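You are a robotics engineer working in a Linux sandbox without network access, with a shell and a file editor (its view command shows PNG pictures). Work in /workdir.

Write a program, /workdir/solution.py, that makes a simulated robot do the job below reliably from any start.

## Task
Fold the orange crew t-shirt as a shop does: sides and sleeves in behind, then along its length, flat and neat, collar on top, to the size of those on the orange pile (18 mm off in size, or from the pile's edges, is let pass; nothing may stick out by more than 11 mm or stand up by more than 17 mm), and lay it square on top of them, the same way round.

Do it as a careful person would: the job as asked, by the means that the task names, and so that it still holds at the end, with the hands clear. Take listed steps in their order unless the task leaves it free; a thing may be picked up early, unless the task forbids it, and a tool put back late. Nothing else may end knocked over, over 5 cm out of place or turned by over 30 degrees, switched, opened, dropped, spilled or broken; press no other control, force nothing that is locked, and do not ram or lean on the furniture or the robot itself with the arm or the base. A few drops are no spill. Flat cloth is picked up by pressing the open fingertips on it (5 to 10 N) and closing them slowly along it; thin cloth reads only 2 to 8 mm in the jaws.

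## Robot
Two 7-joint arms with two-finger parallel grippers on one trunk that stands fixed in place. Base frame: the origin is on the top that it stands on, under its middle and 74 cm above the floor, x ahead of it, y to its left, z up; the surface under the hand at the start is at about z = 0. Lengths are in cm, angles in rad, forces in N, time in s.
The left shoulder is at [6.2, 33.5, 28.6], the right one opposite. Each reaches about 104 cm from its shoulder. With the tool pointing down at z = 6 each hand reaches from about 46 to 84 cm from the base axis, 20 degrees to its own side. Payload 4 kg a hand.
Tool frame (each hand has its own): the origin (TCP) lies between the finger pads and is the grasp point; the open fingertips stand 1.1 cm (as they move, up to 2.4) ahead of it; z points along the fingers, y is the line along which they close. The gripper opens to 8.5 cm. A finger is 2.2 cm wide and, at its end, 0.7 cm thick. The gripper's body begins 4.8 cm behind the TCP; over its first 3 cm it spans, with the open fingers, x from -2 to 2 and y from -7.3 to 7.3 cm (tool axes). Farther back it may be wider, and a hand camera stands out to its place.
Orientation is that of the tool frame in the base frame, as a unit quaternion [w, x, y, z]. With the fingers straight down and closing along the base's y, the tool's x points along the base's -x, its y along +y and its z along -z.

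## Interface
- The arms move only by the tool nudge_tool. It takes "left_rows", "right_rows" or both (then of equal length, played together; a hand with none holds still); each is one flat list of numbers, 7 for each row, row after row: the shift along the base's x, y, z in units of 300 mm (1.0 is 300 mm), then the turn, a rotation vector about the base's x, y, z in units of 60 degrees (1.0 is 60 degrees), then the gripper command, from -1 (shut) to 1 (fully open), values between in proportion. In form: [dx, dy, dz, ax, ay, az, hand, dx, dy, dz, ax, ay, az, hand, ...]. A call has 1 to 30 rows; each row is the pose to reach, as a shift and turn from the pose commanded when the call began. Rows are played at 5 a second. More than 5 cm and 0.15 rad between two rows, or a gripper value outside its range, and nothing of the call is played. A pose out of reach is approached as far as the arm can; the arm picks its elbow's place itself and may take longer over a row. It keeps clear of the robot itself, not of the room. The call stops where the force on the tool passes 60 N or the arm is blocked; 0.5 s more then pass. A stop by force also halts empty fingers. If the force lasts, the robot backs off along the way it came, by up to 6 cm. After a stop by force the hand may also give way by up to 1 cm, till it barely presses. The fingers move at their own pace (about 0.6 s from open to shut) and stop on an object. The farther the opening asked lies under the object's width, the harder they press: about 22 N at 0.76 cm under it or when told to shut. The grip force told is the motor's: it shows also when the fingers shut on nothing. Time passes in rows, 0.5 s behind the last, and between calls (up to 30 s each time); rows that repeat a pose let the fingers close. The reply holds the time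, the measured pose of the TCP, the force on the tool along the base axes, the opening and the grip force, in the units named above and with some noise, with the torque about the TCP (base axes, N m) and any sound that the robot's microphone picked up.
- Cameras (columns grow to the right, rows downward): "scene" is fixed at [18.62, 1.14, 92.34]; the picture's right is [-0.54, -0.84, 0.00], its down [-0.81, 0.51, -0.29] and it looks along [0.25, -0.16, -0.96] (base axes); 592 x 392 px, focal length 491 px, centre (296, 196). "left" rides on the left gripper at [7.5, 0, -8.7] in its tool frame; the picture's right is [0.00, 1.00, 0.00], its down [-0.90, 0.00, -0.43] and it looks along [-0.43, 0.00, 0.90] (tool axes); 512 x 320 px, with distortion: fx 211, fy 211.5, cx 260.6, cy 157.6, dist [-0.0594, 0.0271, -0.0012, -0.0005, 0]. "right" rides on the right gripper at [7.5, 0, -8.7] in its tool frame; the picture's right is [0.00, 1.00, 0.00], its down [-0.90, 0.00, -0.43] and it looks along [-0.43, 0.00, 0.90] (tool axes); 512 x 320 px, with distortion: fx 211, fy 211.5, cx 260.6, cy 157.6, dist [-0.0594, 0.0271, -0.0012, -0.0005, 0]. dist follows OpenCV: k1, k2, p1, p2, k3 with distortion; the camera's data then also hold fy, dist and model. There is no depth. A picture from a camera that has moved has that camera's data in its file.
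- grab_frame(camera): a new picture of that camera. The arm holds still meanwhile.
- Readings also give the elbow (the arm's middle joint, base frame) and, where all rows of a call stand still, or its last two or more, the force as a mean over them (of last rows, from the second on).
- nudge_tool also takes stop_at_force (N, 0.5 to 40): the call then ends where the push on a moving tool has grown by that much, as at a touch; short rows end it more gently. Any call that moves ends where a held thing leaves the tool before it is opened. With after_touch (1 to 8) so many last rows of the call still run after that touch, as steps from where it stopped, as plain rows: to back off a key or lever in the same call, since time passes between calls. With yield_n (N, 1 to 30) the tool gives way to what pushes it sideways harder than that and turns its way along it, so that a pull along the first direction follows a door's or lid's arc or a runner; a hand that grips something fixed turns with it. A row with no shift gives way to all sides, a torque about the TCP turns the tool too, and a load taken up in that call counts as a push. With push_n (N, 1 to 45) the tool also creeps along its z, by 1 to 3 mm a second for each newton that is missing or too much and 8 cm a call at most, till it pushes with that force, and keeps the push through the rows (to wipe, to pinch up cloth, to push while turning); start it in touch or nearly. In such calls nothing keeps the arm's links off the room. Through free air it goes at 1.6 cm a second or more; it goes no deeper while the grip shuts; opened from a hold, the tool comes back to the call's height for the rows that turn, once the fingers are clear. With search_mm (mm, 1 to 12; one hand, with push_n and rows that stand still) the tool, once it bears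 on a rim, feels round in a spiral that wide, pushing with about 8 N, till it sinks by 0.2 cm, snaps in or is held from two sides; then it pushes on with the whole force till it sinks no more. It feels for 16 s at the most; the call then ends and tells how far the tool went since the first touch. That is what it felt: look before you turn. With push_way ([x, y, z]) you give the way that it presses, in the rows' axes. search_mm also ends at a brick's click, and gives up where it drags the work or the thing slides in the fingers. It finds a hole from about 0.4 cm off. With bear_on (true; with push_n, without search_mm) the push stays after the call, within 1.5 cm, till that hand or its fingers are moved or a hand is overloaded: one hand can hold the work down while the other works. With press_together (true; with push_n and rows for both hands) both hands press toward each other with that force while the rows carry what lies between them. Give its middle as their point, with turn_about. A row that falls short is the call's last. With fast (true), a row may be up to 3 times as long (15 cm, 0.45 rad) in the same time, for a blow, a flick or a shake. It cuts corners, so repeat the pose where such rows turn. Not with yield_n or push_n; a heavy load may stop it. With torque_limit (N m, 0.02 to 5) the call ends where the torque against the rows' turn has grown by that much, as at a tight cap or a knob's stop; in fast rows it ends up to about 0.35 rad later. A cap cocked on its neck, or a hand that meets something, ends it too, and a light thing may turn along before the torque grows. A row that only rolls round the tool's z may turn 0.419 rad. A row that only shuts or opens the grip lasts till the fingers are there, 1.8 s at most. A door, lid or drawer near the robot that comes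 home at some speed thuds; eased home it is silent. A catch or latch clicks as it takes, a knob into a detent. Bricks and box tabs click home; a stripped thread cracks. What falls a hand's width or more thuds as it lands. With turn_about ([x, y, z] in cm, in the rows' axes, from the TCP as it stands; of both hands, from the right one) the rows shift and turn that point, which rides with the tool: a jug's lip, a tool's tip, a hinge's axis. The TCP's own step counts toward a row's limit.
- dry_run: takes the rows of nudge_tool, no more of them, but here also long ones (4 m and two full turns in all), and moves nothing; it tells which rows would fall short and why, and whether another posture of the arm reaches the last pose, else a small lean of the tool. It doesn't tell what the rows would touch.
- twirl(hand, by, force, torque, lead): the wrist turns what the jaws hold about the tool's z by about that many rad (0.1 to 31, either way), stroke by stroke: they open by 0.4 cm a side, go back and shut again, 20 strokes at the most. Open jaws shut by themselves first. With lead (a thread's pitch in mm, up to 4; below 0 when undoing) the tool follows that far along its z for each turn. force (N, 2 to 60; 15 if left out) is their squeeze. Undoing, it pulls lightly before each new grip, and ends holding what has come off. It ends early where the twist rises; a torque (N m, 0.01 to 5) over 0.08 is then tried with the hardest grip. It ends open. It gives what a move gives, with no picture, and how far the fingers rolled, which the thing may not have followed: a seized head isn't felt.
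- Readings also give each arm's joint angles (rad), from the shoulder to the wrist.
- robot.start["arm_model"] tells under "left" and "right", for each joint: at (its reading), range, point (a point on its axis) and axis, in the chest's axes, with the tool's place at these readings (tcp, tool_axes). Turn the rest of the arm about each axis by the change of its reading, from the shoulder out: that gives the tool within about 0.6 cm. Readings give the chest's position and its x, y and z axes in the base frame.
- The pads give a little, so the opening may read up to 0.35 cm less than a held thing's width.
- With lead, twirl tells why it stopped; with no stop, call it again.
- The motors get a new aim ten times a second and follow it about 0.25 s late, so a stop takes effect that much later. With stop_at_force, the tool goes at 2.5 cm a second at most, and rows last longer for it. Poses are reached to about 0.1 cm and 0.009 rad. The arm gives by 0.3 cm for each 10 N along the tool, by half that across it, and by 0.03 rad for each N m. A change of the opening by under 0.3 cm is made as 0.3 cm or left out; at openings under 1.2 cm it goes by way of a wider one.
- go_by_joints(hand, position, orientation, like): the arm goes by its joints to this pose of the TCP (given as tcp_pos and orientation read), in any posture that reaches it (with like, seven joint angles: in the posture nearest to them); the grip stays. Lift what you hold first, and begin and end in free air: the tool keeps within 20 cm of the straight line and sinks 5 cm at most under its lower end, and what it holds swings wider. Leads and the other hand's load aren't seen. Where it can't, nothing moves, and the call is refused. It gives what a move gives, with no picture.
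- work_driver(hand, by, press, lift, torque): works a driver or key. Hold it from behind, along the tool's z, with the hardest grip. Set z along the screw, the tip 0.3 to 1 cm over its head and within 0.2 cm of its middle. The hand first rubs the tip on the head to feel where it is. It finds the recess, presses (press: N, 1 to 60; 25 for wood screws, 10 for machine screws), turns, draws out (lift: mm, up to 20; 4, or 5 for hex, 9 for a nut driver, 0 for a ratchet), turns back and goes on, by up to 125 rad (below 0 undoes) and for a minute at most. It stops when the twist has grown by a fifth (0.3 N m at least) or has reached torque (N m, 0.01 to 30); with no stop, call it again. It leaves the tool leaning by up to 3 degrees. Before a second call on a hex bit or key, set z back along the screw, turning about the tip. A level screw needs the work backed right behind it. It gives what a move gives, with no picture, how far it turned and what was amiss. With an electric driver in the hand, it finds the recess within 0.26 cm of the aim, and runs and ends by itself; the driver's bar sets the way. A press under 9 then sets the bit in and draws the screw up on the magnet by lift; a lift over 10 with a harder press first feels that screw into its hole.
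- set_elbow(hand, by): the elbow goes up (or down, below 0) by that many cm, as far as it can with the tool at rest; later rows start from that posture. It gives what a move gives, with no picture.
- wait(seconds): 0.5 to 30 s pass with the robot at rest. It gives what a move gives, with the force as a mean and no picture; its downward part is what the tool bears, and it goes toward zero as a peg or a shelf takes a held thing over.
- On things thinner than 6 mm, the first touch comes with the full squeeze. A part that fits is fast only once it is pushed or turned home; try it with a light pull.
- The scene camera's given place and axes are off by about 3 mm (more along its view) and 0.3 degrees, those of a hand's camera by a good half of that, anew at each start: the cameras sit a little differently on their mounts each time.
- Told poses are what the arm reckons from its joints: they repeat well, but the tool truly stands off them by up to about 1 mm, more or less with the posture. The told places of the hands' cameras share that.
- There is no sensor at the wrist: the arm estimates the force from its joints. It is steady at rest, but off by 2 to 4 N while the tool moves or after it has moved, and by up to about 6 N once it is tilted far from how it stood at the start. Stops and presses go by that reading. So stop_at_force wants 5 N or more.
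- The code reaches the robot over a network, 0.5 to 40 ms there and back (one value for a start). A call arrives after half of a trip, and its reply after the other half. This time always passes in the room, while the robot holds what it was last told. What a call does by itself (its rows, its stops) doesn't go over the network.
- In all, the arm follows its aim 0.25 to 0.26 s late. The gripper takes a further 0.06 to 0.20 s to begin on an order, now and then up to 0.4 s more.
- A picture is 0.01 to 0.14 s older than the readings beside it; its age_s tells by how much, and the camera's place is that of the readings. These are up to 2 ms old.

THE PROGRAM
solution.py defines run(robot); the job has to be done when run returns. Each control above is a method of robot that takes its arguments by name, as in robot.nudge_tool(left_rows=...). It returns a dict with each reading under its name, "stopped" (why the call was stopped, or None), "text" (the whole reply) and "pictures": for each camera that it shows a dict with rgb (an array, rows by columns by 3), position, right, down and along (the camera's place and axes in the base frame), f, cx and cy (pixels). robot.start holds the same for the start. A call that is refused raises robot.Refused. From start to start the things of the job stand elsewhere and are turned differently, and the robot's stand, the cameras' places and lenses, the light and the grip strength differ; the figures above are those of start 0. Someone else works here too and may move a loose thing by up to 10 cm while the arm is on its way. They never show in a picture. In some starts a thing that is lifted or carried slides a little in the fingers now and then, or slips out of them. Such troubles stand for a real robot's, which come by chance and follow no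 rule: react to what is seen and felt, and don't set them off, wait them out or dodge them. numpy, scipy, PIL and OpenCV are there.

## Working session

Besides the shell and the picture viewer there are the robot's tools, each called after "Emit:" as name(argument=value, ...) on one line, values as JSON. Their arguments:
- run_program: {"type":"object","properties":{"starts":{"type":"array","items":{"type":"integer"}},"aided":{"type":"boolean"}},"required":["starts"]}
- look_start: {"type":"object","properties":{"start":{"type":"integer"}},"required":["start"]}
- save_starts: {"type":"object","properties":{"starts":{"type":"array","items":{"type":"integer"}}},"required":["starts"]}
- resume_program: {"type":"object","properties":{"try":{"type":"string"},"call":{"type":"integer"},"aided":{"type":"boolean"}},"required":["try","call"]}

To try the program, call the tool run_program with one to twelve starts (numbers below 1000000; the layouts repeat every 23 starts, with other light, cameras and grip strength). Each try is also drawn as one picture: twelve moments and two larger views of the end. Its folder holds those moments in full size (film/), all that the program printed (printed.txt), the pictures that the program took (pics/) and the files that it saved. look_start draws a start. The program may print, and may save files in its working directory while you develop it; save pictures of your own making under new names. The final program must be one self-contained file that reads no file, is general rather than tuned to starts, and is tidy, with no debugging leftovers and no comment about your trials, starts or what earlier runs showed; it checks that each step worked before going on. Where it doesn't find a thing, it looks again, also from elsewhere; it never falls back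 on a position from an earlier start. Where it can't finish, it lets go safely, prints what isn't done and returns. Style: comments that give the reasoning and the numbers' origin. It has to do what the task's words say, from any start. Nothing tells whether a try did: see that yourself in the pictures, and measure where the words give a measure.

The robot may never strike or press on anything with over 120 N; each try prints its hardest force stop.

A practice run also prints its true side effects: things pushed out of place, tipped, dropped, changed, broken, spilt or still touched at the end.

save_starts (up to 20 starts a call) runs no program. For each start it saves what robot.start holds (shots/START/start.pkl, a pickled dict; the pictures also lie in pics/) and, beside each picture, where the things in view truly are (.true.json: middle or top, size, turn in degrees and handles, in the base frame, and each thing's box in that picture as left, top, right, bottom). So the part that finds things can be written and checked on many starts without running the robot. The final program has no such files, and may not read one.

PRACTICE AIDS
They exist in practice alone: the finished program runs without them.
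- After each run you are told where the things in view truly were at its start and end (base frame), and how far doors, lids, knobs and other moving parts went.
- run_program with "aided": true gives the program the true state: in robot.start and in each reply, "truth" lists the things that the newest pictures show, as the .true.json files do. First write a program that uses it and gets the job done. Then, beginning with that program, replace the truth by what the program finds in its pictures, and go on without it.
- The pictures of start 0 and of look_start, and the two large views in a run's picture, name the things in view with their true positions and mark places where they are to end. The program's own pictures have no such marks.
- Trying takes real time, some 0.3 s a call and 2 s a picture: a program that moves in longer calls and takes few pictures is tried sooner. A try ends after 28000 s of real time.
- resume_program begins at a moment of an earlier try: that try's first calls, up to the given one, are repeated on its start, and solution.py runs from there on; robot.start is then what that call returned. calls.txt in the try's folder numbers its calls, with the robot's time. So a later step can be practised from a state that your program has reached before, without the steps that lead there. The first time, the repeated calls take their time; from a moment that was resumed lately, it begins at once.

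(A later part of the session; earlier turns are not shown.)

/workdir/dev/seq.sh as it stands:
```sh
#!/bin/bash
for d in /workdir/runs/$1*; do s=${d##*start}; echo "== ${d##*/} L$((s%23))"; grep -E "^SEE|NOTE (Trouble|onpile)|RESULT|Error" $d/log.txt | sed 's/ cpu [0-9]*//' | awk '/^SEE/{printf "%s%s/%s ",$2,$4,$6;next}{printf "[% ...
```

```bash
cd /workdir; for d in runs/098_start*; do echo "== $d"; grep -E "NOTE (humps|onpile|packet|strip)|TRUTH|RESULT|END" $d/log.txt | sed 's/ cpu [0-9]*//' | cut -c1-260 | grep -v TRUTH; done
```

```text
== runs/098_start598
NOTE strip 53.1 [4.2, 8.4, 13.0, 17.8, 27.6, 35.9, 35.3, 34.0, 34.9] [-1.4, -8.1] [-1.0, -1.3, 1.0, 0.2, -8.2]
NOTE strip 47.0 [25.9, 26.2, 25.5, 25.1, 25.2, 25.8, 27.5, 27.8, 25.5] [-4.6, -4.7] [0.9, -0.4, -0.4, 0.3, -1.1]
NOTE strip 48.0 [19.0, 18.5, 18.3, 18.3, 18.3, 18.5, 18.0, 18.5, 18.5] [1.1, 0.2] [0.1, -0.0, -0.0, 0.1, 0.3]
NOTE packet [46.2, -49.1] -104 [23.6, 22.0] 0.2 0.92 [-0.3, -0.9] 1.1 0.9
NOTE packet [43.7, 1.3] -42 [23.6, 22.1] 0.0 0.93 [-0.6, -1.1] 1.0 0.9
NOTE packet [42.1, 2.1] 19 [23.7, 22.2] -0.0 0.93 [-0.5, -1.2] 2.1 0.9
NOTE humps 2.25 [([9.0, -8.0], 8.1), ([-3.0, 10.0], 8.0), ([-6.0, 7.0], 7.6), ([1.0, 10.0], 7.5), ([-6.0, 3.0], 7.4), ([5.0, -10.0], 7.4)] 8.3 over [[-0.0, -0.0, 0.1], [0.9, 0.3, -0.0], [-0.0, -0.0, -0.0], [0.8, 1.3, 1.1]]
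NOTE humps 1.55 [([4.0, 9.0], 7.4), ([-6.0, -10.0], 7.3), ([8.0, -9.0], 7.3)] 7.7 over [[0.0, -0.0, -0.0], [0.5, 0.0, -0.0], [-0.0, -0.0, -0.0], [-0.0, 1.4, 1.5]]
NOTE humps 1.85 [([-3.0, 9.0], 7.7), ([-6.0, 6.0], 7.3), ([1.0, 10.0], 7.3), ([-3.0, 3.0], 7.2), ([2.0, 5.0], 7.2)] 7.7 over [[-0.0, -0.0, -0.0], [0.8, 0.6, -0.0], [-0.0, -0.0, -0.0], [-0.0, 0.6, 0.3]]
NOTE humps 1.25 [([8.0, -9.0], 7.1)] 7.0 over [[-0.0, -0.0, -0.0], [0.4, 0.2, -0.0], [-0.0, -0.0, -0.0], [0.6, 1.5, 1.0]]
NOTE onpile [-0.7, -0.0, -0.8, 1.5] over [-0.0, 0.4, -0.0, 1.5] print [-0.2, -0.2] 0.3 0.6 0.93 1.25
RESULT done
END real 3080 sim 534.3
== runs/098_start600
NOTE strip 51.3 [3.7, 9.1, 14.8, 19.7, 33.4, 36.8, 35.3, 36.2, 34.5] [0.6, 7.9] [2.6, 2.0, -2.8, 0.3, 7.9]
NOTE strip 46.5 [21.1, 30.4, 30.6, 30.8, 30.6, 30.4, 32.4, 34.4, 31.9] [3.1, 1.3] [3.2, -0.1, 0.4, 0.1, 0.0]
NOTE strip 47.1 [19.5, 19.4, 19.0, 18.9, 18.9, 18.6, 18.8, 18.7, 19.0] [-0.6, -2.2] [-0.2, 0.2, -0.1, 0.1, -0.6]
NOTE strip 46.7 [22.8, 23.3, 23.8, 24.5, 25.0, 26.0, 31.4, 35.5, 29.5] [-7.7, -6.7] [0.9, 0.0, -1.0, 0.6, -2.4]
NOTE strip 47.8 [19.4, 19.2, 18.9, 18.9, 18.7, 18.4, 18.7, 18.8, 18.4] [-1.0, -1.5] [0.1, 0.1, -0.2, 0.1, 0.1]
NOTE packet [28.8, -9.6] -128 [24.3, 21.7] 0.1 0.92 [-0.6, 1.6] 0.9 0.89
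NOTE packet [45.0, 36.1] -55 [24.0, 21.7] 0.1 0.93 [-0.7, 1.6] 1.0 0.9
NOTE humps 1.45 [([-7.0, 6.0], 7.3), ([-3.0, 9.0], 7.2), ([9.0, -6.0], 7.2), ([4.0, -8.0], 7.1)] 7.8 over [[-0.0, -0.0, -0.0], [1.0, 0.4, 0.0], [-0.0, -0.0, -0.0], [0.1, 0.6, 0.8]]
NOTE humps 0.0 [] 7.1 over [[-0.0, -0.0, -0.0], [0.3, 0.1, -0.0], [-0.0, -0.0, -0.0], [0.4, 0.9, 1.0]]
NOTE humps 0.0 [] 7.2 over [[-0.0, -0.0, -0.0], [0.3, 0.2, -0.0], [-0.0, -0.0, -0.0], [0.1, 0.4, 0.5]]
NOTE onpile [-0.6, 0.3, -0.6, 0.5] over [-0.0, 0.3, -0.0, 0.5] print [-0.4, 2.5] 0.4 -1.5 0.94 0.0
RESULT done
END real 2963 sim 497.1
== runs/098_start602
NOTE strip 51.0 [8.2, 11.4, 12.0, 18.6, 23.0, 33.9, 34.7, 33.8, 32.9] [-0.0, 5.9] [-0.5, 2.0, 1.2, -0.2, 4.5]
NOTE strip 46.9 [31.5, 30.4, 28.4, 26.6, 24.8, 23.0, 21.1, 20.1, 19.0] [7.9, 4.8] [1.1, -0.4, -0.2, 0.2, 0.0]
NOTE strip 47.7 [19.6, 18.9, 18.3, 18.2, 18.2, 18.0, 18.0, 18.2, 17.8] [0.1, 0.1] [-0.1, -0.1, 0.0, 0.0, -0.2]
NOTE strip 47.4 [19.8, 18.8, 18.2, 18.1, 18.1, 17.9, 18.0, 17.9, 17.8] [0.1, 0.1] [-0.2, -0.0, 0.2, -0.0, -0.2]
NOTE packet [56.8, 13.0] 43 [23.9, 20.0] 0.1 0.93 [-0.9, -0.8] 2.3 0.87
NOTE strip 23.7 [18.4, 16.8, 18.7, 19.5, 18.0, 0.0, 0.0, 0.0, 0.0] [0.1, -0.3] [-0.5, -0.2, -0.1, 0.0, 0.0]
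NOTE strip 46.7 [17.1, 20.8, 26.6, 28.2, 27.9, 27.9, 28.5, 28.7, 25.9] [3.0, 1.7] [-3.5, 1.1, 1.1, -0.6, -2.2]
NOTE strip 48.9 [17.3, 17.8, 18.3, 18.5, 18.3, 18.4, 18.4, 18.3, 18.3] [0.0, -0.9] [-0.5, 0.2, 0.2, -0.1, -0.6]
NOTE strip 48.7 [17.3, 17.9, 18.6, 18.7, 18.4, 18.1, 18.5, 18.3, 18.0] [0.0, -1.0] [-0.6, 0.2, 0.2, -0.1, -0.7]
NOTE packet [52.8, 8.4] 36 [24.4, 21.1] -0.1 0.93 [-0.0, -1.0] 7.6 0.87
NOTE packet [34.0, 10.3] -28 [24.0, 21.1] -0.1 0.92 [-0.3, -0.5] 6.8 0.91
NOTE humps 2.05 [([-9.0, -8.0], 7.9), ([-6.0, -6.0], 7.8), ([-5.0, 9.0], 7.7), ([10.0, -5.0], 7.6), ([-6.0, -10.0], 7.5), ([-4.0, -3.0], 7.5)] 8.0 over [[-0.0, -0.0, -0.0], [0.0, -0.0, -0.0], [-0.0, -0.0, -0.0], [-0.0, -0.0, -0.0]]
NOTE humps 1.35 [([-6.0, 4.0], 7.2), ([-5.0, -6.0], 7.2), ([5.0, -3.0], 7.2), ([-5.0, 8.0], 7.1)] 7.2 over [[0.0, 0.0, 0.1], [0.9, 1.0, 0.1], [-0.0, -0.0, -0.0], [-0.0, -0.0, -0.0]]
NOTE humps 1.95 [([-6.0, -10.0], 7.8), ([-5.0, -6.0], 7.4), ([-2.0, -10.0], 7.4), ([2.0, -10.0], 7.2), ([-5.0, 9.0], 7.1), ([-1.0, -5.0], 7.1)] 7.8 over [[0.1, 0.1, 0.0], [-0.0, 0.2, -0.0], [-0.0, -0.0, -0.0], [-0.0, -0.0, -0.0]]
NOTE humps 1.35 [([-5.0, -7.0], 7.2)] 7.2 over [[0.0, 0.0, 0.2], [1.2, 1.5, 0.7], [-0.0, -0.0, -0.0], [-0.0, -0.0, -0.0]]
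NOTE onpile [-0.2, 1.5, -1.0, -1.1] over [0.2, 1.5, -0.0, -0.0] print [-0.3, -1.3] -0.1 2.4 0.94 1.35
RESULT done
END real 4747 sim 996.0
== runs/098_start603
NOTE strip 50.3 [6.7, 10.8, 15.2, 20.2, 29.6, 38.3, 41.2, 41.4, 39.3] [1.0, 6.4] [1.4, 1.5, 0.0, -0.1, 7.7]
NOTE strip 46.9 [31.9, 31.9, 31.8, 32.0, 31.4, 31.1, 33.5, 34.6, 32.4] [1.5, 0.3] [-0.8, 0.1, 0.6, -0.3, -0.6]
NOTE strip 47.7 [19.0, 19.3, 19.1, 18.9, 18.6, 18.7, 18.9, 18.8, 18.7] [0.4, -1.0] [-0.2, 0.1, 0.0, 0.0, -0.1]
NOTE packet [28.2, -4.7] -124 [23.5, 21.5] 0.1 0.91 [-0.7, 0.1] 6.9 0.87
NOTE packet [58.8, 26.8] -58 [23.5, 21.8] 0.2 0.92 [-0.9, 0.0] 7.1 0.87
NOTE packet [59.0, 27.2] -37 [23.5, 21.8] 0.0 0.92 [-0.9, -0.1] 7.0 0.88
NOTE humps 2.65 [([-4.0, 10.0], 8.5), ([-0.0, 9.0], 8.1), ([4.0, 10.0], 7.7), ([10.0, -7.0], 7.7), ([-1.0, -8.0], 7.6), ([5.0, -8.0], 7.6)] 8.5 over [[-0.0, -0.0, -0.0], [-0.0, -0.0, -0.0], [-0.0, -0.0, -0.0], [1.1, 0.7, 0.8]]
NOTE humps 2.15 [([4.0, 9.0], 8.0), ([-3.0, 10.0], 7.4), ([-7.0, 6.0], 7.3), ([8.0, 8.0], 7.3), ([-2.0, 2.0], 7.1)] 8.0 over [[-0.0, -0.0, -0.0], [-0.0, -0.0, -0.0], [0.0, 0.1, -0.0], [0.7, 0.6, 0.5]]
NOTE humps 0.0 [] 7.1 over [[-0.0, -0.0, -0.0], [-0.0, -0.0, -0.0], [0.1, 0.1, -0.0], [0.9, 1.2, 1.2]]
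NOTE humps 2.15 [([3.0, 9.0], 8.0), ([7.0, 10.0], 7.7), ([-3.0, 9.0], 7.5), ([-7.0, 7.0], 7.1), ([7.0, -2.0], 7.1)] 8.0 over [[-0.0, -0.0, -0.0], [-0.0, -0.0, -0.0], [0.1, 0.1, -0.0], [0.7, 0.4, 0.4]]
NOTE humps 1.25 [([2.0, 9.0], 7.1)] 7.1 over [[-0.0, -0.0, -0.0], [-0.0, -0.0, -0.0], [0.3, 0.3, -0.0], [1.1, 1.3, 1.4]]
NOTE onpile [-1.6, -0.9, -0.0, 1.4] over [-0.0, -0.0, 0.3, 1.4] print [0.2, 2.0] 1.1 6.7 0.93 1.25
NOTE strip 47.1 [33.7, 33.2, 32.6, 32.3, 32.3, 30.9, 31.0, 30.5, 30.6] [-1.6, -1.9] [0.0, -0.1, -0.2, -0.0, 0.5]
NOTE strip 47.7 [18.6, 19.6, 19.6, 19.4, 19.3, 18.9, 18.5, 18.4, 18.5] [-0.0, -0.7] [-0.2, 0.0, -0.0, 0.0, 0.2]
NOTE packet [50.9, 32.4] 68 [24.2, 21.6] 0.1 0.92 [-0.6, 0.3] 1.0 0.91
NOTE packet [58.1, 26.2] -6 [24.0, 21.7] 0.0 0.92 [-0.7, 0.3] 0.2 0.91
NOTE packet [58.9, 27.0] -32 [23.8, 21.8] 0.0 0.92 [-0.8, 0.3] -0.1 0.91
NOTE humps 1.65 [([-3.0, 2.0], 7.5), ([3.0, 3.0], 7.5), ([-4.0, 10.0], 7.4), ([8.0, -9.0], 7.4), ([-1.0, 8.0], 7.2), ([-8.0, 10.0], 7.1)] 7.7 over [[0.0, 0.2, 0.7], [0.1, 0.1, -0.0], [-0.0, -0.0, -0.0], [-0.0, 0.4, 1.6]]
NOTE humps 1.85 [([-2.0, 9.0], 7.7)] 7.3 over [[0.0, 0.0, 0.7], [-0.0, -0.0, -0.0], [-0.0, -0.0, -0.0], [-0.0, 0.6, 1.3]]
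NOTE humps 1.25 [([-7.0, 9.0], 7.1)] 7.2 over [[0.0, 0.1, 0.7], [-0.0, -0.0, -0.0], [-0.0, -0.0, -0.0], [0.1, 0.7, 1.2]]
NOTE humps 0.0 [] 7.2 over [[0.0, 0.1, 0.7], [-0.0, -0.0, -0.0], [-0.0, -0.0, -0.0], [0.2, 0.7, 1.3]]
NOTE onpile [0.7, -0.0, -0.9, 1.3] over [0.7, -0.0, -0.0, 1.3] print [-0.6, 1.8] 0.1 -4.6 0.93 0.0
RESULT done
END real 5197 sim 1085.3
== runs/098_start605
NOTE strip 45.1 [19.3, 30.6, 31.0, 31.2, 30.5, 30.8, 33.1, 32.9, 27.6] [3.1, 1.2] [3.1, 0.4, 0.5, -0.4, 0.1]
NOTE strip 48.4 [19.4, 19.6, 19.2, 19.0, 19.3, 19.2, 18.8, 18.8, 18.6] [0.3, -1.9] [0.0, 0.1, -0.1, 0.0, -0.4]
NOTE strip 48.8 [21.1, 20.4, 19.9, 19.7, 19.5, 19.1, 18.8, 18.5, 18.3] [0.5, -1.9] [0.2, 0.0, -0.1, 0.0, -0.2]
NOTE packet [26.2, -10.9] -135 [24.7, 22.7] 0.2 0.92 [-0.6, 0.3] 6.3 0.87
NOTE packet [51.8, 25.3] -65 [24.1, 22.6] 0.3 0.92 [-1.0, 0.5] 6.3 0.89
NOTE packet [52.6, 27.1] -43 [24.1, 22.6] 0.2 0.92 [-1.0, 0.4] 6.7 0.89
NOTE humps 2.35 [([-8.0, 5.0], 8.2), ([-5.0, 8.0], 7.8), ([2.0, 9.0], 7.8), ([5.0, -8.0], 7.4), ([9.0, -7.0], 7.4)] 8.4 over [[-0.0, -0.0, -0.0], [0.9, 0.4, 0.0], [0.1, 0.3, 0.2], [0.5, 0.7, 1.3]]
NOTE humps 1.75 [([-8.0, 4.0], 7.6), ([-6.0, 7.0], 7.4), ([-1.0, 8.0], 7.4), ([3.0, 8.0], 7.3)] 7.9 over [[-0.0, -0.0, -0.0], [0.8, 0.4, 0.0], [0.3, 0.4, 0.2], [0.3, 0.1, 1.0]]
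NOTE humps 1.55 [([-8.0, 5.0], 7.4), ([-6.0, 9.0], 7.1)] 7.5 over [[-0.0, -0.0, -0.0], [0.6, 0.2, -0.0], [0.3, 0.3, 0.1], [0.6, 0.8, 1.0]]
NOTE humps 1.55 [([-8.0, 4.0], 7.4), ([-1.0, 7.0], 7.2), ([3.0, 9.0], 7.2)] 7.7 over [[-0.0, -0.0, -0.0], [1.0, 0.4, 0.1], [0.3, 0.4, 0.1], [0.1, 0.1, 0.7]]
NOTE humps 1.45 [([-8.0, 5.0], 7.3), ([-2.0, 6.0], 7.2)] 7.5 over [[-0.0, -0.0, -0.0], [0.6, 0.2, -0.0], [0.3, 0.3, 0.1], [0.5, 0.7, 0.9]]
NOTE humps 1.95 [([-8.0, 5.0], 7.8), ([-5.0, 7.0], 7.1)] 8.1 over [[-0.0, -0.0, -0.0], [0.4, 0.1, -0.0], [0.3, 0.2, 0.0], [0.6, 0.9, 0.9]]
NOTE onpile [-0.9, 0.4, -0.1, 0.9] over [-0.0, 0.4, 0.3, 0.9] print [-0.3, 2.6] 0.7 3.4 0.93 1.95
NOTE strip 47.2 [26.7, 26.2, 26.2, 25.8, 25.6, 25.2, 25.2, 25.0, 24.7] [-4.1, -4.5] [0.2, -0.1, 0.1, -0.2, 0.3]
NOTE strip 47.9 [18.8, 18.8, 18.5, 18.1, 18.2, 18.8, 18.8, 18.7, 18.6] [0.8, 0.5] [0.1, -0.0, -0.0, -0.0, 0.5]
NOTE packet [28.3, -9.6] -130 [24.4, 21.7] -0.0 0.92 [-0.2, -0.1] -2.6 0.86
NOTE packet [51.6, 25.5] -64 [24.1, 21.7] 0.0 0.92 [-0.2, -0.1] -2.4 0.87
NOTE packet [52.4, 26.8] -43 [24.4, 21.2] -0.0 0.92 [-0.1, -0.3] -2.0 0.87
NOTE humps 3.05 [([-5.0, 9.0], 8.9), ([-1.0, 9.0], 8.3), ([9.0, -7.0], 8.1), ([-9.0, 7.0], 8.0), ([3.0, 10.0], 7.5), ([4.0, -7.0], 7.5)] 9.1 over [[-0.0, -0.0, -0.0], [0.8, 0.6, -0.0], [-0.0, 0.1, 0.2], [0.7, 1.1, 1.4]]
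NOTE humps 2.55 [([-4.0, 8.0], 8.4), ([3.0, 8.0], 8.1), ([-7.0, 9.0], 8.0), ([6.0, 10.0], 7.1)] 8.4 over [[-0.0, -0.0, -0.0], [0.6, 0.4, 0.0], [-0.0, 0.2, 0.2], [0.3, 0.3, 0.3]]
NOTE humps 1.25 [([-4.0, 9.0], 7.1)] 7.3 over [[-0.0, -0.0, -0.0], [0.5, 0.0, -0.0], [0.1, 0.2, 0.3], [1.1, 1.4, 1.5]]
NOTE humps 2.55 [([-6.0, 8.0], 8.4), ([-3.0, 10.0], 8.1), ([2.0, 9.0], 8.0), ([6.0, 9.0], 7.4), ([4.0, 3.0], 7.2)] 8.6 over [[-0.0, -0.0, -0.0], [0.5, 0.0, 0.0], [-0.0, 0.3, 0.4], [0.1, 0.5, 0.1]]
NOTE humps 1.35 [([-6.0, 10.0], 7.2), ([-4.0, 5.0], 7.2)] 7.5 over [[-0.0, -0.0, -0.0], [0.2, -0.0, -0.0], [-0.0, 0.3, 0.4], [1.1, 1.7, 1.6]]
NOTE onpile [-0.9, -0.2, 0.1, 1.7] over [-0.0, 0.2, 0.4, 1.7] print [0.8, 1.5] 0.9 -5.4 0.93 1.35
RESULT done
END real 5080 sim 1098.0
== runs/098_start607
NOTE strip 45.2 [10.9, 25.9, 26.7, 27.9, 29.3, 27.4, 27.3, 21.0, 12.7] [-8.7, 7.3] [-6.0, 0.6, -0.6, -0.2, 3.0]
NOTE strip 50.2 [9.6, 26.2, 25.9, 24.2, 23.6, 23.2, 20.5, 18.8, 15.6] [-4.9, 10.3] [4.4, -0.7, -0.4, 0.5, 3.3]
NOTE strip 47.6 [10.8, 27.8, 24.5, 23.0, 22.7, 21.8, 22.5, 19.5, 20.2] [-4.2, 9.1] [6.9, -2.5, -1.7, 0.4, 7.5]
NOTE strip 43.8 [16.5, 20.8, 25.6, 26.9, 26.9, 26.4, 26.4, 25.4, 15.8] [3.8, 5.4] [-3.2, 1.4, 0.9, -0.6, 2.6]
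NOTE strip 48.7 [12.1, 15.6, 18.4, 20.2, 20.8, 20.7, 20.6, 20.7, 20.8] [-1.6, -1.1] [-1.0, 0.3, 0.4, -0.2, -1.1]
NOTE strip 47.7 [15.9, 20.9, 20.0, 21.0, 21.6, 22.3, 22.8, 23.7, 25.4] [2.0, 2.4] [1.8, 0.4, 0.3, -0.2, -1.1]
NOTE strip 46.2 [21.3, 22.5, 24.1, 25.0, 24.9, 25.0, 25.4, 25.3, 24.2] [4.3, 2.7] [-1.4, 0.2, 0.5, -0.3, -1.1]
NOTE strip 49.7 [15.5, 16.2, 18.1, 19.4, 19.5, 20.0, 20.3, 20.2, 20.2] [0.8, -1.2] [-0.4, 0.0, 0.2, -0.1, -0.4]
NOTE strip 49.0 [17.8, 26.7, 19.0, 20.1, 21.1, 22.1, 23.0, 24.0, 27.5] [3.5, 2.0] [2.6, 1.4, 0.8, 0.0, -2.4]
RESULT not done the shirt would not come out neat enough
END real 4790 sim 975.3
== runs/098_start608
NOTE strip 50.2 [4.9, 9.4, 15.3, 20.5, 31.3, 39.5, 39.0, 40.5, 36.5] [0.9, 6.6] [1.8, 1.7, -1.0, 0.0, 8.0]
NOTE strip 46.1 [29.4, 30.1, 30.3, 30.9, 30.8, 30.1, 31.2, 32.3, 30.2] [2.4, -0.1] [-0.9, 0.1, 1.0, -0.2, -1.7]
NOTE strip 47.8 [19.8, 19.4, 18.7, 18.7, 18.7, 18.9, 19.1, 19.0, 18.9] [-0.8, -2.7] [-0.1, 0.1, -0.0, 0.0, -0.2]
NOTE strip 47.5 [21.0, 22.9, 22.8, 23.6, 24.1, 24.9, 31.7, 35.3, 32.0] [-7.7, -6.4] [0.9, 0.1, -1.2, 0.9, -1.1]
NOTE strip 48.3 [18.7, 19.0, 18.9, 18.5, 18.7, 18.7, 18.7, 18.9, 18.7] [-0.3, -1.4] [0.2, 0.1, -0.1, 0.0, 0.3]
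NOTE packet [32.5, -8.4] -131 [24.7, 21.9] 0.2 0.92 [-0.9, 1.2] 1.2 0.88
NOTE packet [58.0, 16.8] -73 [24.7, 22.0] 0.3 0.92 [-0.9, 1.3] 1.1 0.89
NOTE packet [63.1, 20.0] -16 [24.5, 21.9] 0.2 0.92 [-1.0, 1.2] 1.8 0.9
NOTE humps 2.05 [([2.0, 9.0], 7.9), ([3.0, 4.0], 7.6), ([8.0, -9.0], 7.6), ([6.0, 2.0], 7.4), ([-11.0, 7.0], 7.3), ([6.0, 7.0], 7.3)] 7.8 over [[0.0, 0.3, 0.4], [1.2, 1.3, 0.5], [-0.0, -0.0, -0.0], [-0.0, 0.1, 0.8]]
NOTE humps 1.65 [([-3.0, -9.0], 7.5), ([1.0, -9.0], 7.4), ([5.0, 4.0], 7.3), ([-8.0, -8.0], 7.1), ([-3.0, 1.0], 7.1)] 7.7 over [[0.0, 0.5, 0.4], [0.4, -0.0, -0.0], [-0.0, -0.0, -0.0], [-0.0, 0.5, 1.0]]
NOTE humps 1.25 [([5.0, 3.0], 7.1)] 6.9 over [[0.0, 0.0, 0.4], [1.2, 1.2, 0.7], [-0.0, -0.0, -0.0], [-0.0, -0.0, 0.4]]
NOTE humps 1.65 [([4.0, -10.0], 7.5), ([-10.0, -9.0], 7.4), ([1.0, -8.0], 7.2), ([5.0, -3.0], 7.2), ([6.0, 5.0], 7.1)] 7.4 over [[0.0, 0.0, 0.3], [1.1, 0.7, 0.3], [-0.0, -0.0, -0.0], [-0.0, -0.0, 0.4]]
NOTE humps 1.25 [([5.0, 4.0], 7.1)] 7.1 over [[0.0, 0.0, 0.4], [1.4, 1.4, 0.9], [-0.0, -0.0, -0.0], [-0.0, -0.0, -0.0]]
NOTE onpile [-0.0, 1.4, -0.8, -0.1] over [0.4, 1.4, -0.0, -0.0] print [-1.0, 0.5] -0.0 -3.2 0.94 1.25
RESULT done
END real 4058 sim 745.0
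== runs/098_start609
NOTE strip 45.3 [25.6, 23.6, 23.3, 22.9, 24.3, 24.6, 24.5, 23.5, 19.6] [5.3, 6.4] [-0.2, -0.1, 0.4, 0.2, -0.3]
NOTE strip 52.2 [5.3, 9.8, 14.0, 18.6, 27.0, 31.6, 35.4, 34.9, 34.3] [1.0, 7.9] [1.6, 1.4, -0.8, -0.2, 7.5]
NOTE strip 47.8 [25.2, 24.6, 24.0, 23.6, 23.2, 23.3, 22.9, 22.2, 22.3] [-5.7, -5.5] [-0.1, 0.1, -0.1, -0.1, 0.8]
NOTE strip 48.4 [18.0, 18.4, 18.6, 19.0, 19.0, 19.0, 19.3, 19.1, 18.8] [0.3, -0.4] [0.0, 0.1, -0.1, -0.0, 0.7]
NOTE strip 48.3 [17.9, 18.5, 18.5, 18.8, 19.0, 18.8, 19.0, 18.8, 18.4] [0.5, -0.4] [0.1, 0.0, -0.2, -0.1, 0.7]
NOTE packet [35.2, 17.6] 64 [24.5, 20.8] -0.0 0.92 [0.4, -0.5] 2.8 0.92
NOTE packet [40.2, 19.7] -3 [24.3, 20.9] -0.1 0.92 [0.3, -0.3] 1.6 0.92
NOTE packet [39.8, 21.3] -27 [24.2, 20.9] -0.1 0.92 [0.3, -0.3] 1.2 0.93
NOTE humps 1.85 [([-6.0, -10.0], 7.7), ([-5.0, 8.0], 7.7), ([-5.0, 1.0], 7.6), ([-1.0, 8.0], 7.5), ([-2.0, -2.0], 7.3), ([4.0, 8.0], 7.3)] 7.9 over [[-0.0, -0.0, -0.0], [1.7, 1.4, 0.7], [-0.0, -0.0, -0.0], [-0.0, -0.0, -0.0]]
NOTE humps 2.55 [([-4.0, -10.0], 8.4), ([-10.0, -9.0], 7.7), ([-0.0, -9.0], 7.7), ([4.0, -9.0], 7.7), ([6.0, 2.0], 7.4), ([-5.0, 8.0], 7.3)] 8.3 over [[-0.0, -0.0, -0.0], [1.1, 0.4, 0.0], [-0.0, -0.0, -0.0], [-0.0, -0.0, -0.0]]
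NOTE humps 2.05 [([-5.0, -10.0], 7.9), ([-10.0, -10.0], 7.3), ([7.0, 3.0], 7.2), ([9.0, -9.0], 7.2), ([-5.0, 0.0], 7.1)] 8.1 over [[-0.0, -0.0, -0.0], [1.5, 1.2, 1.0], [-0.0, -0.0, -0.0], [-0.0, -0.0, -0.0]]
NOTE humps 2.35 [([-6.0, -11.0], 8.2), ([-2.0, -10.0], 8.1), ([2.0, -10.0], 8.0), ([6.0, -10.0], 7.7), ([7.0, 3.0], 7.2)] 8.3 over [[-0.0, -0.0, -0.0], [1.8, 0.5, 0.1], [-0.0, -0.0, -0.0], [-0.0, -0.0, -0.0]]
NOTE humps 0.0 [] 7.1 over [[-0.0, -0.0, -0.0], [2.5, 2.1, 1.5], [0.2, 0.1, -0.0], [-0.0, -0.0, -0.0]]
NOTE onpile [-0.8, 2.5, -0.1, -1.5] over [-0.0, 2.5, 0.2, -0.0] print [0.9, -2.1] 0.7 0.6 0.94 0.0
NOTE strip 47.4 [26.6, 24.1, 21.2, 18.7, 23.7, 24.7, 25.0, 25.1, 24.3] [-2.0, -2.7] [-1.4, 0.7, -0.5, -0.5, 0.5]
NOTE strip 47.0 [28.5, 28.8, 28.3, 28.0, 27.7, 26.9, 21.8, 20.6, 25.5] [-3.9, -3.3] [0.7, -0.0, -0.7, 0.5, -1.4]
RESULT not done the shirt would not come out neat enough
END real 5413 sim 1214.0
== runs/098_start610
NOTE strip 47.0 [27.8, 28.6, 29.5, 29.8, 30.2, 30.3, 30.3, 30.2, 28.0] [-1.3, -0.6] [-0.8, 0.2, 0.3, 0.1, -0.8]
NOTE strip 48.5 [18.6, 18.7, 18.9, 19.1, 18.9, 18.3, 18.3, 18.7, 19.2] [-1.3, -2.3] [-0.1, -0.0, 0.0, 0.1, -0.9]
NOTE strip 48.1 [19.8, 19.8, 19.6, 20.3, 20.5, 20.9, 20.9, 20.7, 20.5] [0.2, 1.5] [0.1, 0.0, 0.2, -0.1, -0.2]
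NOTE packet [33.4, -9.4] -129 [23.8, 22.3] 0.1 0.91 [0.4, 0.6] -8.6 0.89
NOTE packet [48.6, 38.9] -60 [23.5, 22.6] 0.1 0.91 [0.3, 0.3] -6.3 0.89
NOTE humps 1.85 [([2.0, 0.0], 7.7), ([1.0, -3.0], 7.5), ([1.0, 6.0], 7.3), ([5.0, -3.0], 7.2)] 7.8 over [[-0.0, -0.0, -0.0], [11.4, 14.7, 8.5], [-0.0, -0.0, -0.0], [-0.0, 0.3, 0.4]]
NOTE onpile [-0.0, 14.7, -1.6, 0.2] over [-0.0, 14.7, -0.0, 0.4] print [-0.3, -0.9] -0.5 -0.5 0.91 1.85
NOTE strip 51.8 [4.8, 7.8, 12.3, 22.7, 31.9, 32.7, 31.6, 29.6, 27.6] [0.4, -8.3] [-0.7, -2.4, 3.5, -0.4, -6.1]
NOTE strip 46.1 [29.8, 29.5, 29.5, 29.6, 29.7, 29.7, 33.3, 33.4, 27.7] [-4.5, -3.7] [1.1, -0.1, -0.7, 0.8, -2.1]
NOTE strip 47.8 [18.6, 18.6, 18.3, 18.1, 18.1, 18.1, 17.6, 17.9, 17.9] [-0.3, -0.9] [0.3, -0.1, -0.3, -0.1, 1.0]
NOTE packet [39.9, 51.5] 99 [23.7, 21.9] -0.1 0.92 [-1.9, 0.6] 1.4 0.9
NOTE packet [45.8, 38.9] 23 [23.9, 21.9] 0.2 0.92 [-1.9, 0.6] 1.1 0.89
NOTE packet [48.1, 39.6] -55 [23.8, 22.1] 0.1 0.92 [-1.9, 0.8] 0.3 0.88
NOTE humps 1.65 [([8.0, -8.0], 7.5), ([-5.0, 11.0], 7.4), ([-1.0, 10.0], 7.4), ([-4.0, 1.0], 7.2), ([-9.0, 8.0], 7.1)] 7.9 over [[-0.0, 0.5, 0.2], [0.1, -0.0, -0.0], [-0.0, -0.0, -0.0], [0.2, 0.9, 1.8]]
NOTE humps 1.65 [([-5.0, 9.0], 7.5), ([-1.0, 9.0], 7.2)] 7.5 over [[0.2, 0.7, 0.4], [0.0, -0.0, -0.0], [-0.0, -0.0, -0.0], [0.3, 0.4, 1.6]]
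NOTE humps 1.35 [([-6.0, 9.0], 7.2)] 7.3 over [[0.1, 0.5, 0.1], [-0.0, -0.0, -0.0], [-0.0, -0.0, -0.0], [0.7, 1.2, 1.9]]
NOTE humps 2.05 [([-5.0, 7.0], 7.9), ([-2.0, 2.0], 7.1)] 7.3 over [[0.2, 0.6, 0.2], [-0.0, -0.0, -0.0], [-0.0, -0.0, -0.0], [0.7, 0.7, 1.6]]
NOTE humps 0.0 [] 7.0 over [[0.2, 0.6, 0.2], [-0.0, -0.0, -0.0], [-0.0, -0.0, -0.0], [0.7, 1.1, 1.8]]
NOTE onpile [0.6, -1.1, -0.9, 1.8] over [0.6, -0.0, -0.0, 1.8] print [-1.9, 2.0] 0.0 -3.2 0.94 0.0
RESULT not done the shirt would not come out neat enough
END real 5513 sim 1226.7
== runs/098_start614
NOTE strip 47.0 [26.5, 27.8, 27.1, 26.7, 26.2, 25.9, 25.5, 26.5, 27.2] [3.8, 2.4] [0.1, 0.2, 0.2, -0.2, 0.3]
NOTE strip 48.2 [19.0, 19.7, 19.5, 18.6, 18.6, 19.0, 18.6, 18.8, 18.8] [0.5, -0.4] [-0.1, 0.1, 0.1, -0.0, -0.2]
NOTE packet [24.9, -4.9] -135 [23.8, 24.0] 0.1 0.9 [-1.2, -0.2] 0.8 0.83
NOTE strip 23.8 [13.8, 24.1, 23.5, 23.9, 19.8, 0.0, 0.0, 0.0, 0.0] [-5.2, 11.6] [-3.4, 0.8, 0.4, 0.0, 0.0]
NOTE strip 52.7 [5.5, 9.3, 13.9, 18.3, 26.5, 35.0, 37.5, 36.0, 36.8] [-2.7, -8.4] [-0.3, -1.6, -0.3, 0.8, -7.6]
NOTE strip 46.7 [25.6, 26.1, 27.1, 27.1, 27.5, 27.5, 29.3, 30.5, 26.1] [-5.0, -3.9] [0.9, -0.1, -0.7, 0.2, -0.5]
NOTE strip 47.8 [19.5, 19.5, 19.5, 19.3, 19.2, 18.8, 19.1, 19.1, 19.0] [0.3, 0.8] [-0.2, 0.1, 0.1, -0.2, 0.5]
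NOTE strip 47.6 [19.5, 19.6, 19.4, 19.5, 19.2, 18.8, 19.0, 19.0, 19.0] [0.3, 0.8] [-0.1, 0.0, 0.0, -0.2, 0.6]
NOTE packet [53.2, 30.2] 58 [23.7, 22.1] 0.0 0.92 [0.6, -1.6] 3.4 0.9
NOTE packet [49.3, 29.1] -10 [23.3, 21.9] 0.0 0.92 [0.5, -1.4] 1.4 0.92
NOTE packet [50.4, 31.8] -37 [23.4, 22.1] 0.0 0.92 [0.5, -1.4] 1.5 0.91
NOTE humps 2.15 [([-5.0, 8.0], 8.0), ([-9.0, 8.0], 7.7), ([9.0, -5.0], 7.7), ([-1.0, 9.0], 7.6), ([3.0, 7.0], 7.4), ([6.0, 5.0], 7.2)] 8.2 over [[0.0, 0.0, 1.1], [0.8, 0.6, 0.4], [-0.0, -0.0, -0.0], [-0.0, -0.0, 0.3]]
NOTE humps 1.25 [([-2.0, 2.0], 7.1)] 7.6 over [[-0.0, -0.0, 0.9], [0.4, 0.2, 0.1], [-0.0, -0.0, -0.0], [-0.0, 0.6, 0.8]]
NOTE onpile [0.9, 0.4, -1.1, 0.8] over [0.9, 0.4, -0.0, 0.8] print [0.5, -0.6] 0.0 -5.5 0.93 1.25
RESULT done
END real 3429 sim 638.4
== runs/098_start617
NOTE strip 50.2 [7.1, 10.8, 14.9, 19.7, 28.6, 37.7, 38.1, 40.6, 38.4] [2.1, 6.4] [1.6, 1.3, -0.4, -0.1, 9.0]
NOTE strip 47.7 [21.4, 25.3, 26.0, 25.7, 25.2, 24.8, 24.5, 25.1, 25.4] [-2.3, -2.8] [1.4, -0.4, 0.0, -0.1, 0.8]
NOTE strip 48.1 [19.3, 19.3, 19.0, 19.0, 18.8, 18.8, 18.5, 18.8, 18.8] [0.2, 0.6] [0.1, -0.0, 0.0, -0.1, 0.5]
NOTE packet [32.7, -41.6] -97 [24.3, 23.7] 0.2 0.93 [-0.4, 1.3] -6.1 0.86
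NOTE strip 23.7 [19.0, 20.8, 21.9, 23.6, 20.1, 0.0, 0.0, 0.0, 0.0] [-1.2, 0.3] [-0.4, 0.1, 0.3, 0.0, 0.0]
NOTE strip 46.2 [30.2, 31.8, 32.0, 30.4, 29.3, 28.8, 30.5, 32.8, 29.6] [-5.2, -3.4] [1.4, -0.6, -0.2, -0.2, -0.8]
NOTE strip 48.4 [18.8, 18.7, 18.7, 18.5, 18.5, 18.5, 18.5, 18.8, 18.7] [0.1, -0.3] [0.0, -0.1, 0.1, -0.1, 0.4]
NOTE packet [42.1, -46.7] -94 [23.9, 22.0] 0.3 0.92 [-0.3, 0.0] -0.4 0.91
NOTE packet [23.6, 12.6] -24 [23.8, 22.2] 0.2 0.92 [-0.4, -0.1] -0.1 0.9
NOTE humps 1.85 [([-8.0, 4.0], 7.7), ([-2.0, 9.0], 7.6), ([2.0, 10.0], 7.5), ([-9.0, -9.0], 7.3), ([-6.0, 8.0], 7.3), ([5.0, 7.0], 7.3)] 7.8 over [[-0.0, -0.0, -0.0], [1.8, 1.0, -0.0], [0.6, 0.1, -0.0], [0.3, 0.8, 0.8]]
NOTE humps 1.25 [([5.0, -6.0], 7.1)] 7.3 over [[-0.0, -0.0, -0.0], [0.5, -0.0, -0.0], [0.3, -0.0, -0.0], [1.3, 1.5, 1.4]]
NOTE humps 1.95 [([3.0, 10.0], 7.8), ([-2.0, 10.0], 7.6), ([7.0, 9.0], 7.3), ([-7.0, 5.0], 7.2)] 8.0 over [[-0.0, -0.0, -0.0], [0.7, 0.0, -0.0], [0.4, 0.0, -0.0], [0.7, 1.2, 1.0]]
NOTE humps 1.55 [([-4.0, 11.0], 7.4), ([0.0, 10.0], 7.4), ([4.0, 11.0], 7.4), ([-7.0, 5.0], 7.3), ([-3.0, 6.0], 7.1), ([4.0, 6.0], 7.1)] 7.6 over [[-0.0, -0.0, -0.0], [-0.0, -0.0, -0.0], [0.4, 0.1, -0.0], [1.7, 2.0, 1.4]]
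NOTE humps 0.0 [] 7.1 over [[-0.0, -0.0, -0.0], [-0.0, -0.0, -0.0], [0.4, 0.4, -0.0], [3.0, 3.3, 2.7]]
NOTE onpile [-0.7, -2.1, 0.4, 3.3] over [-0.0, -0.0, 0.4, 3.3] print [0.1, 4.2] 0.5 2.1 0.94 0.0
RESULT not done the shirt would not come out neat enough
END real 5534 sim 1187.0
== runs/098_start619
NOTE strip 46.9 [21.0, 19.3, 18.3, 18.5, 23.3, 24.1, 25.0, 25.3, 24.8] [1.5, 2.5] [-0.2, 0.2, 0.9, 0.1, -1.1]
NOTE strip 49.7 [17.6, 18.3, 19.1, 19.5, 20.5, 20.3, 20.3, 20.3, 20.1] [-2.5, -5.9] [-0.8, -0.0, 0.5, -0.1, -1.2]
NOTE strip 48.7 [10.5, 14.1, 17.6, 17.0, 16.5, 14.4, 15.5, 15.9, 16.3] [-0.9, -2.4] [2.4, -1.2, -0.5, 0.4, 0.1]
NOTE strip 51.1 [8.7, 15.8, 27.1, 29.5, 29.3, 29.6, 29.4, 27.8, 26.1] [-10.7, 6.0] [-0.7, 1.1, 0.4, -0.4, 0.2]
NOTE strip 40.5 [6.6, 10.3, 25.3, 31.9, 31.6, 30.4, 23.3, 15.8, 11.0] [9.2, -7.3] [2.9, -0.5, -0.6, -1.1, -2.8]
RESULT not done the shirt would not come out neat enough
END real 4521 sim 1017.5
```

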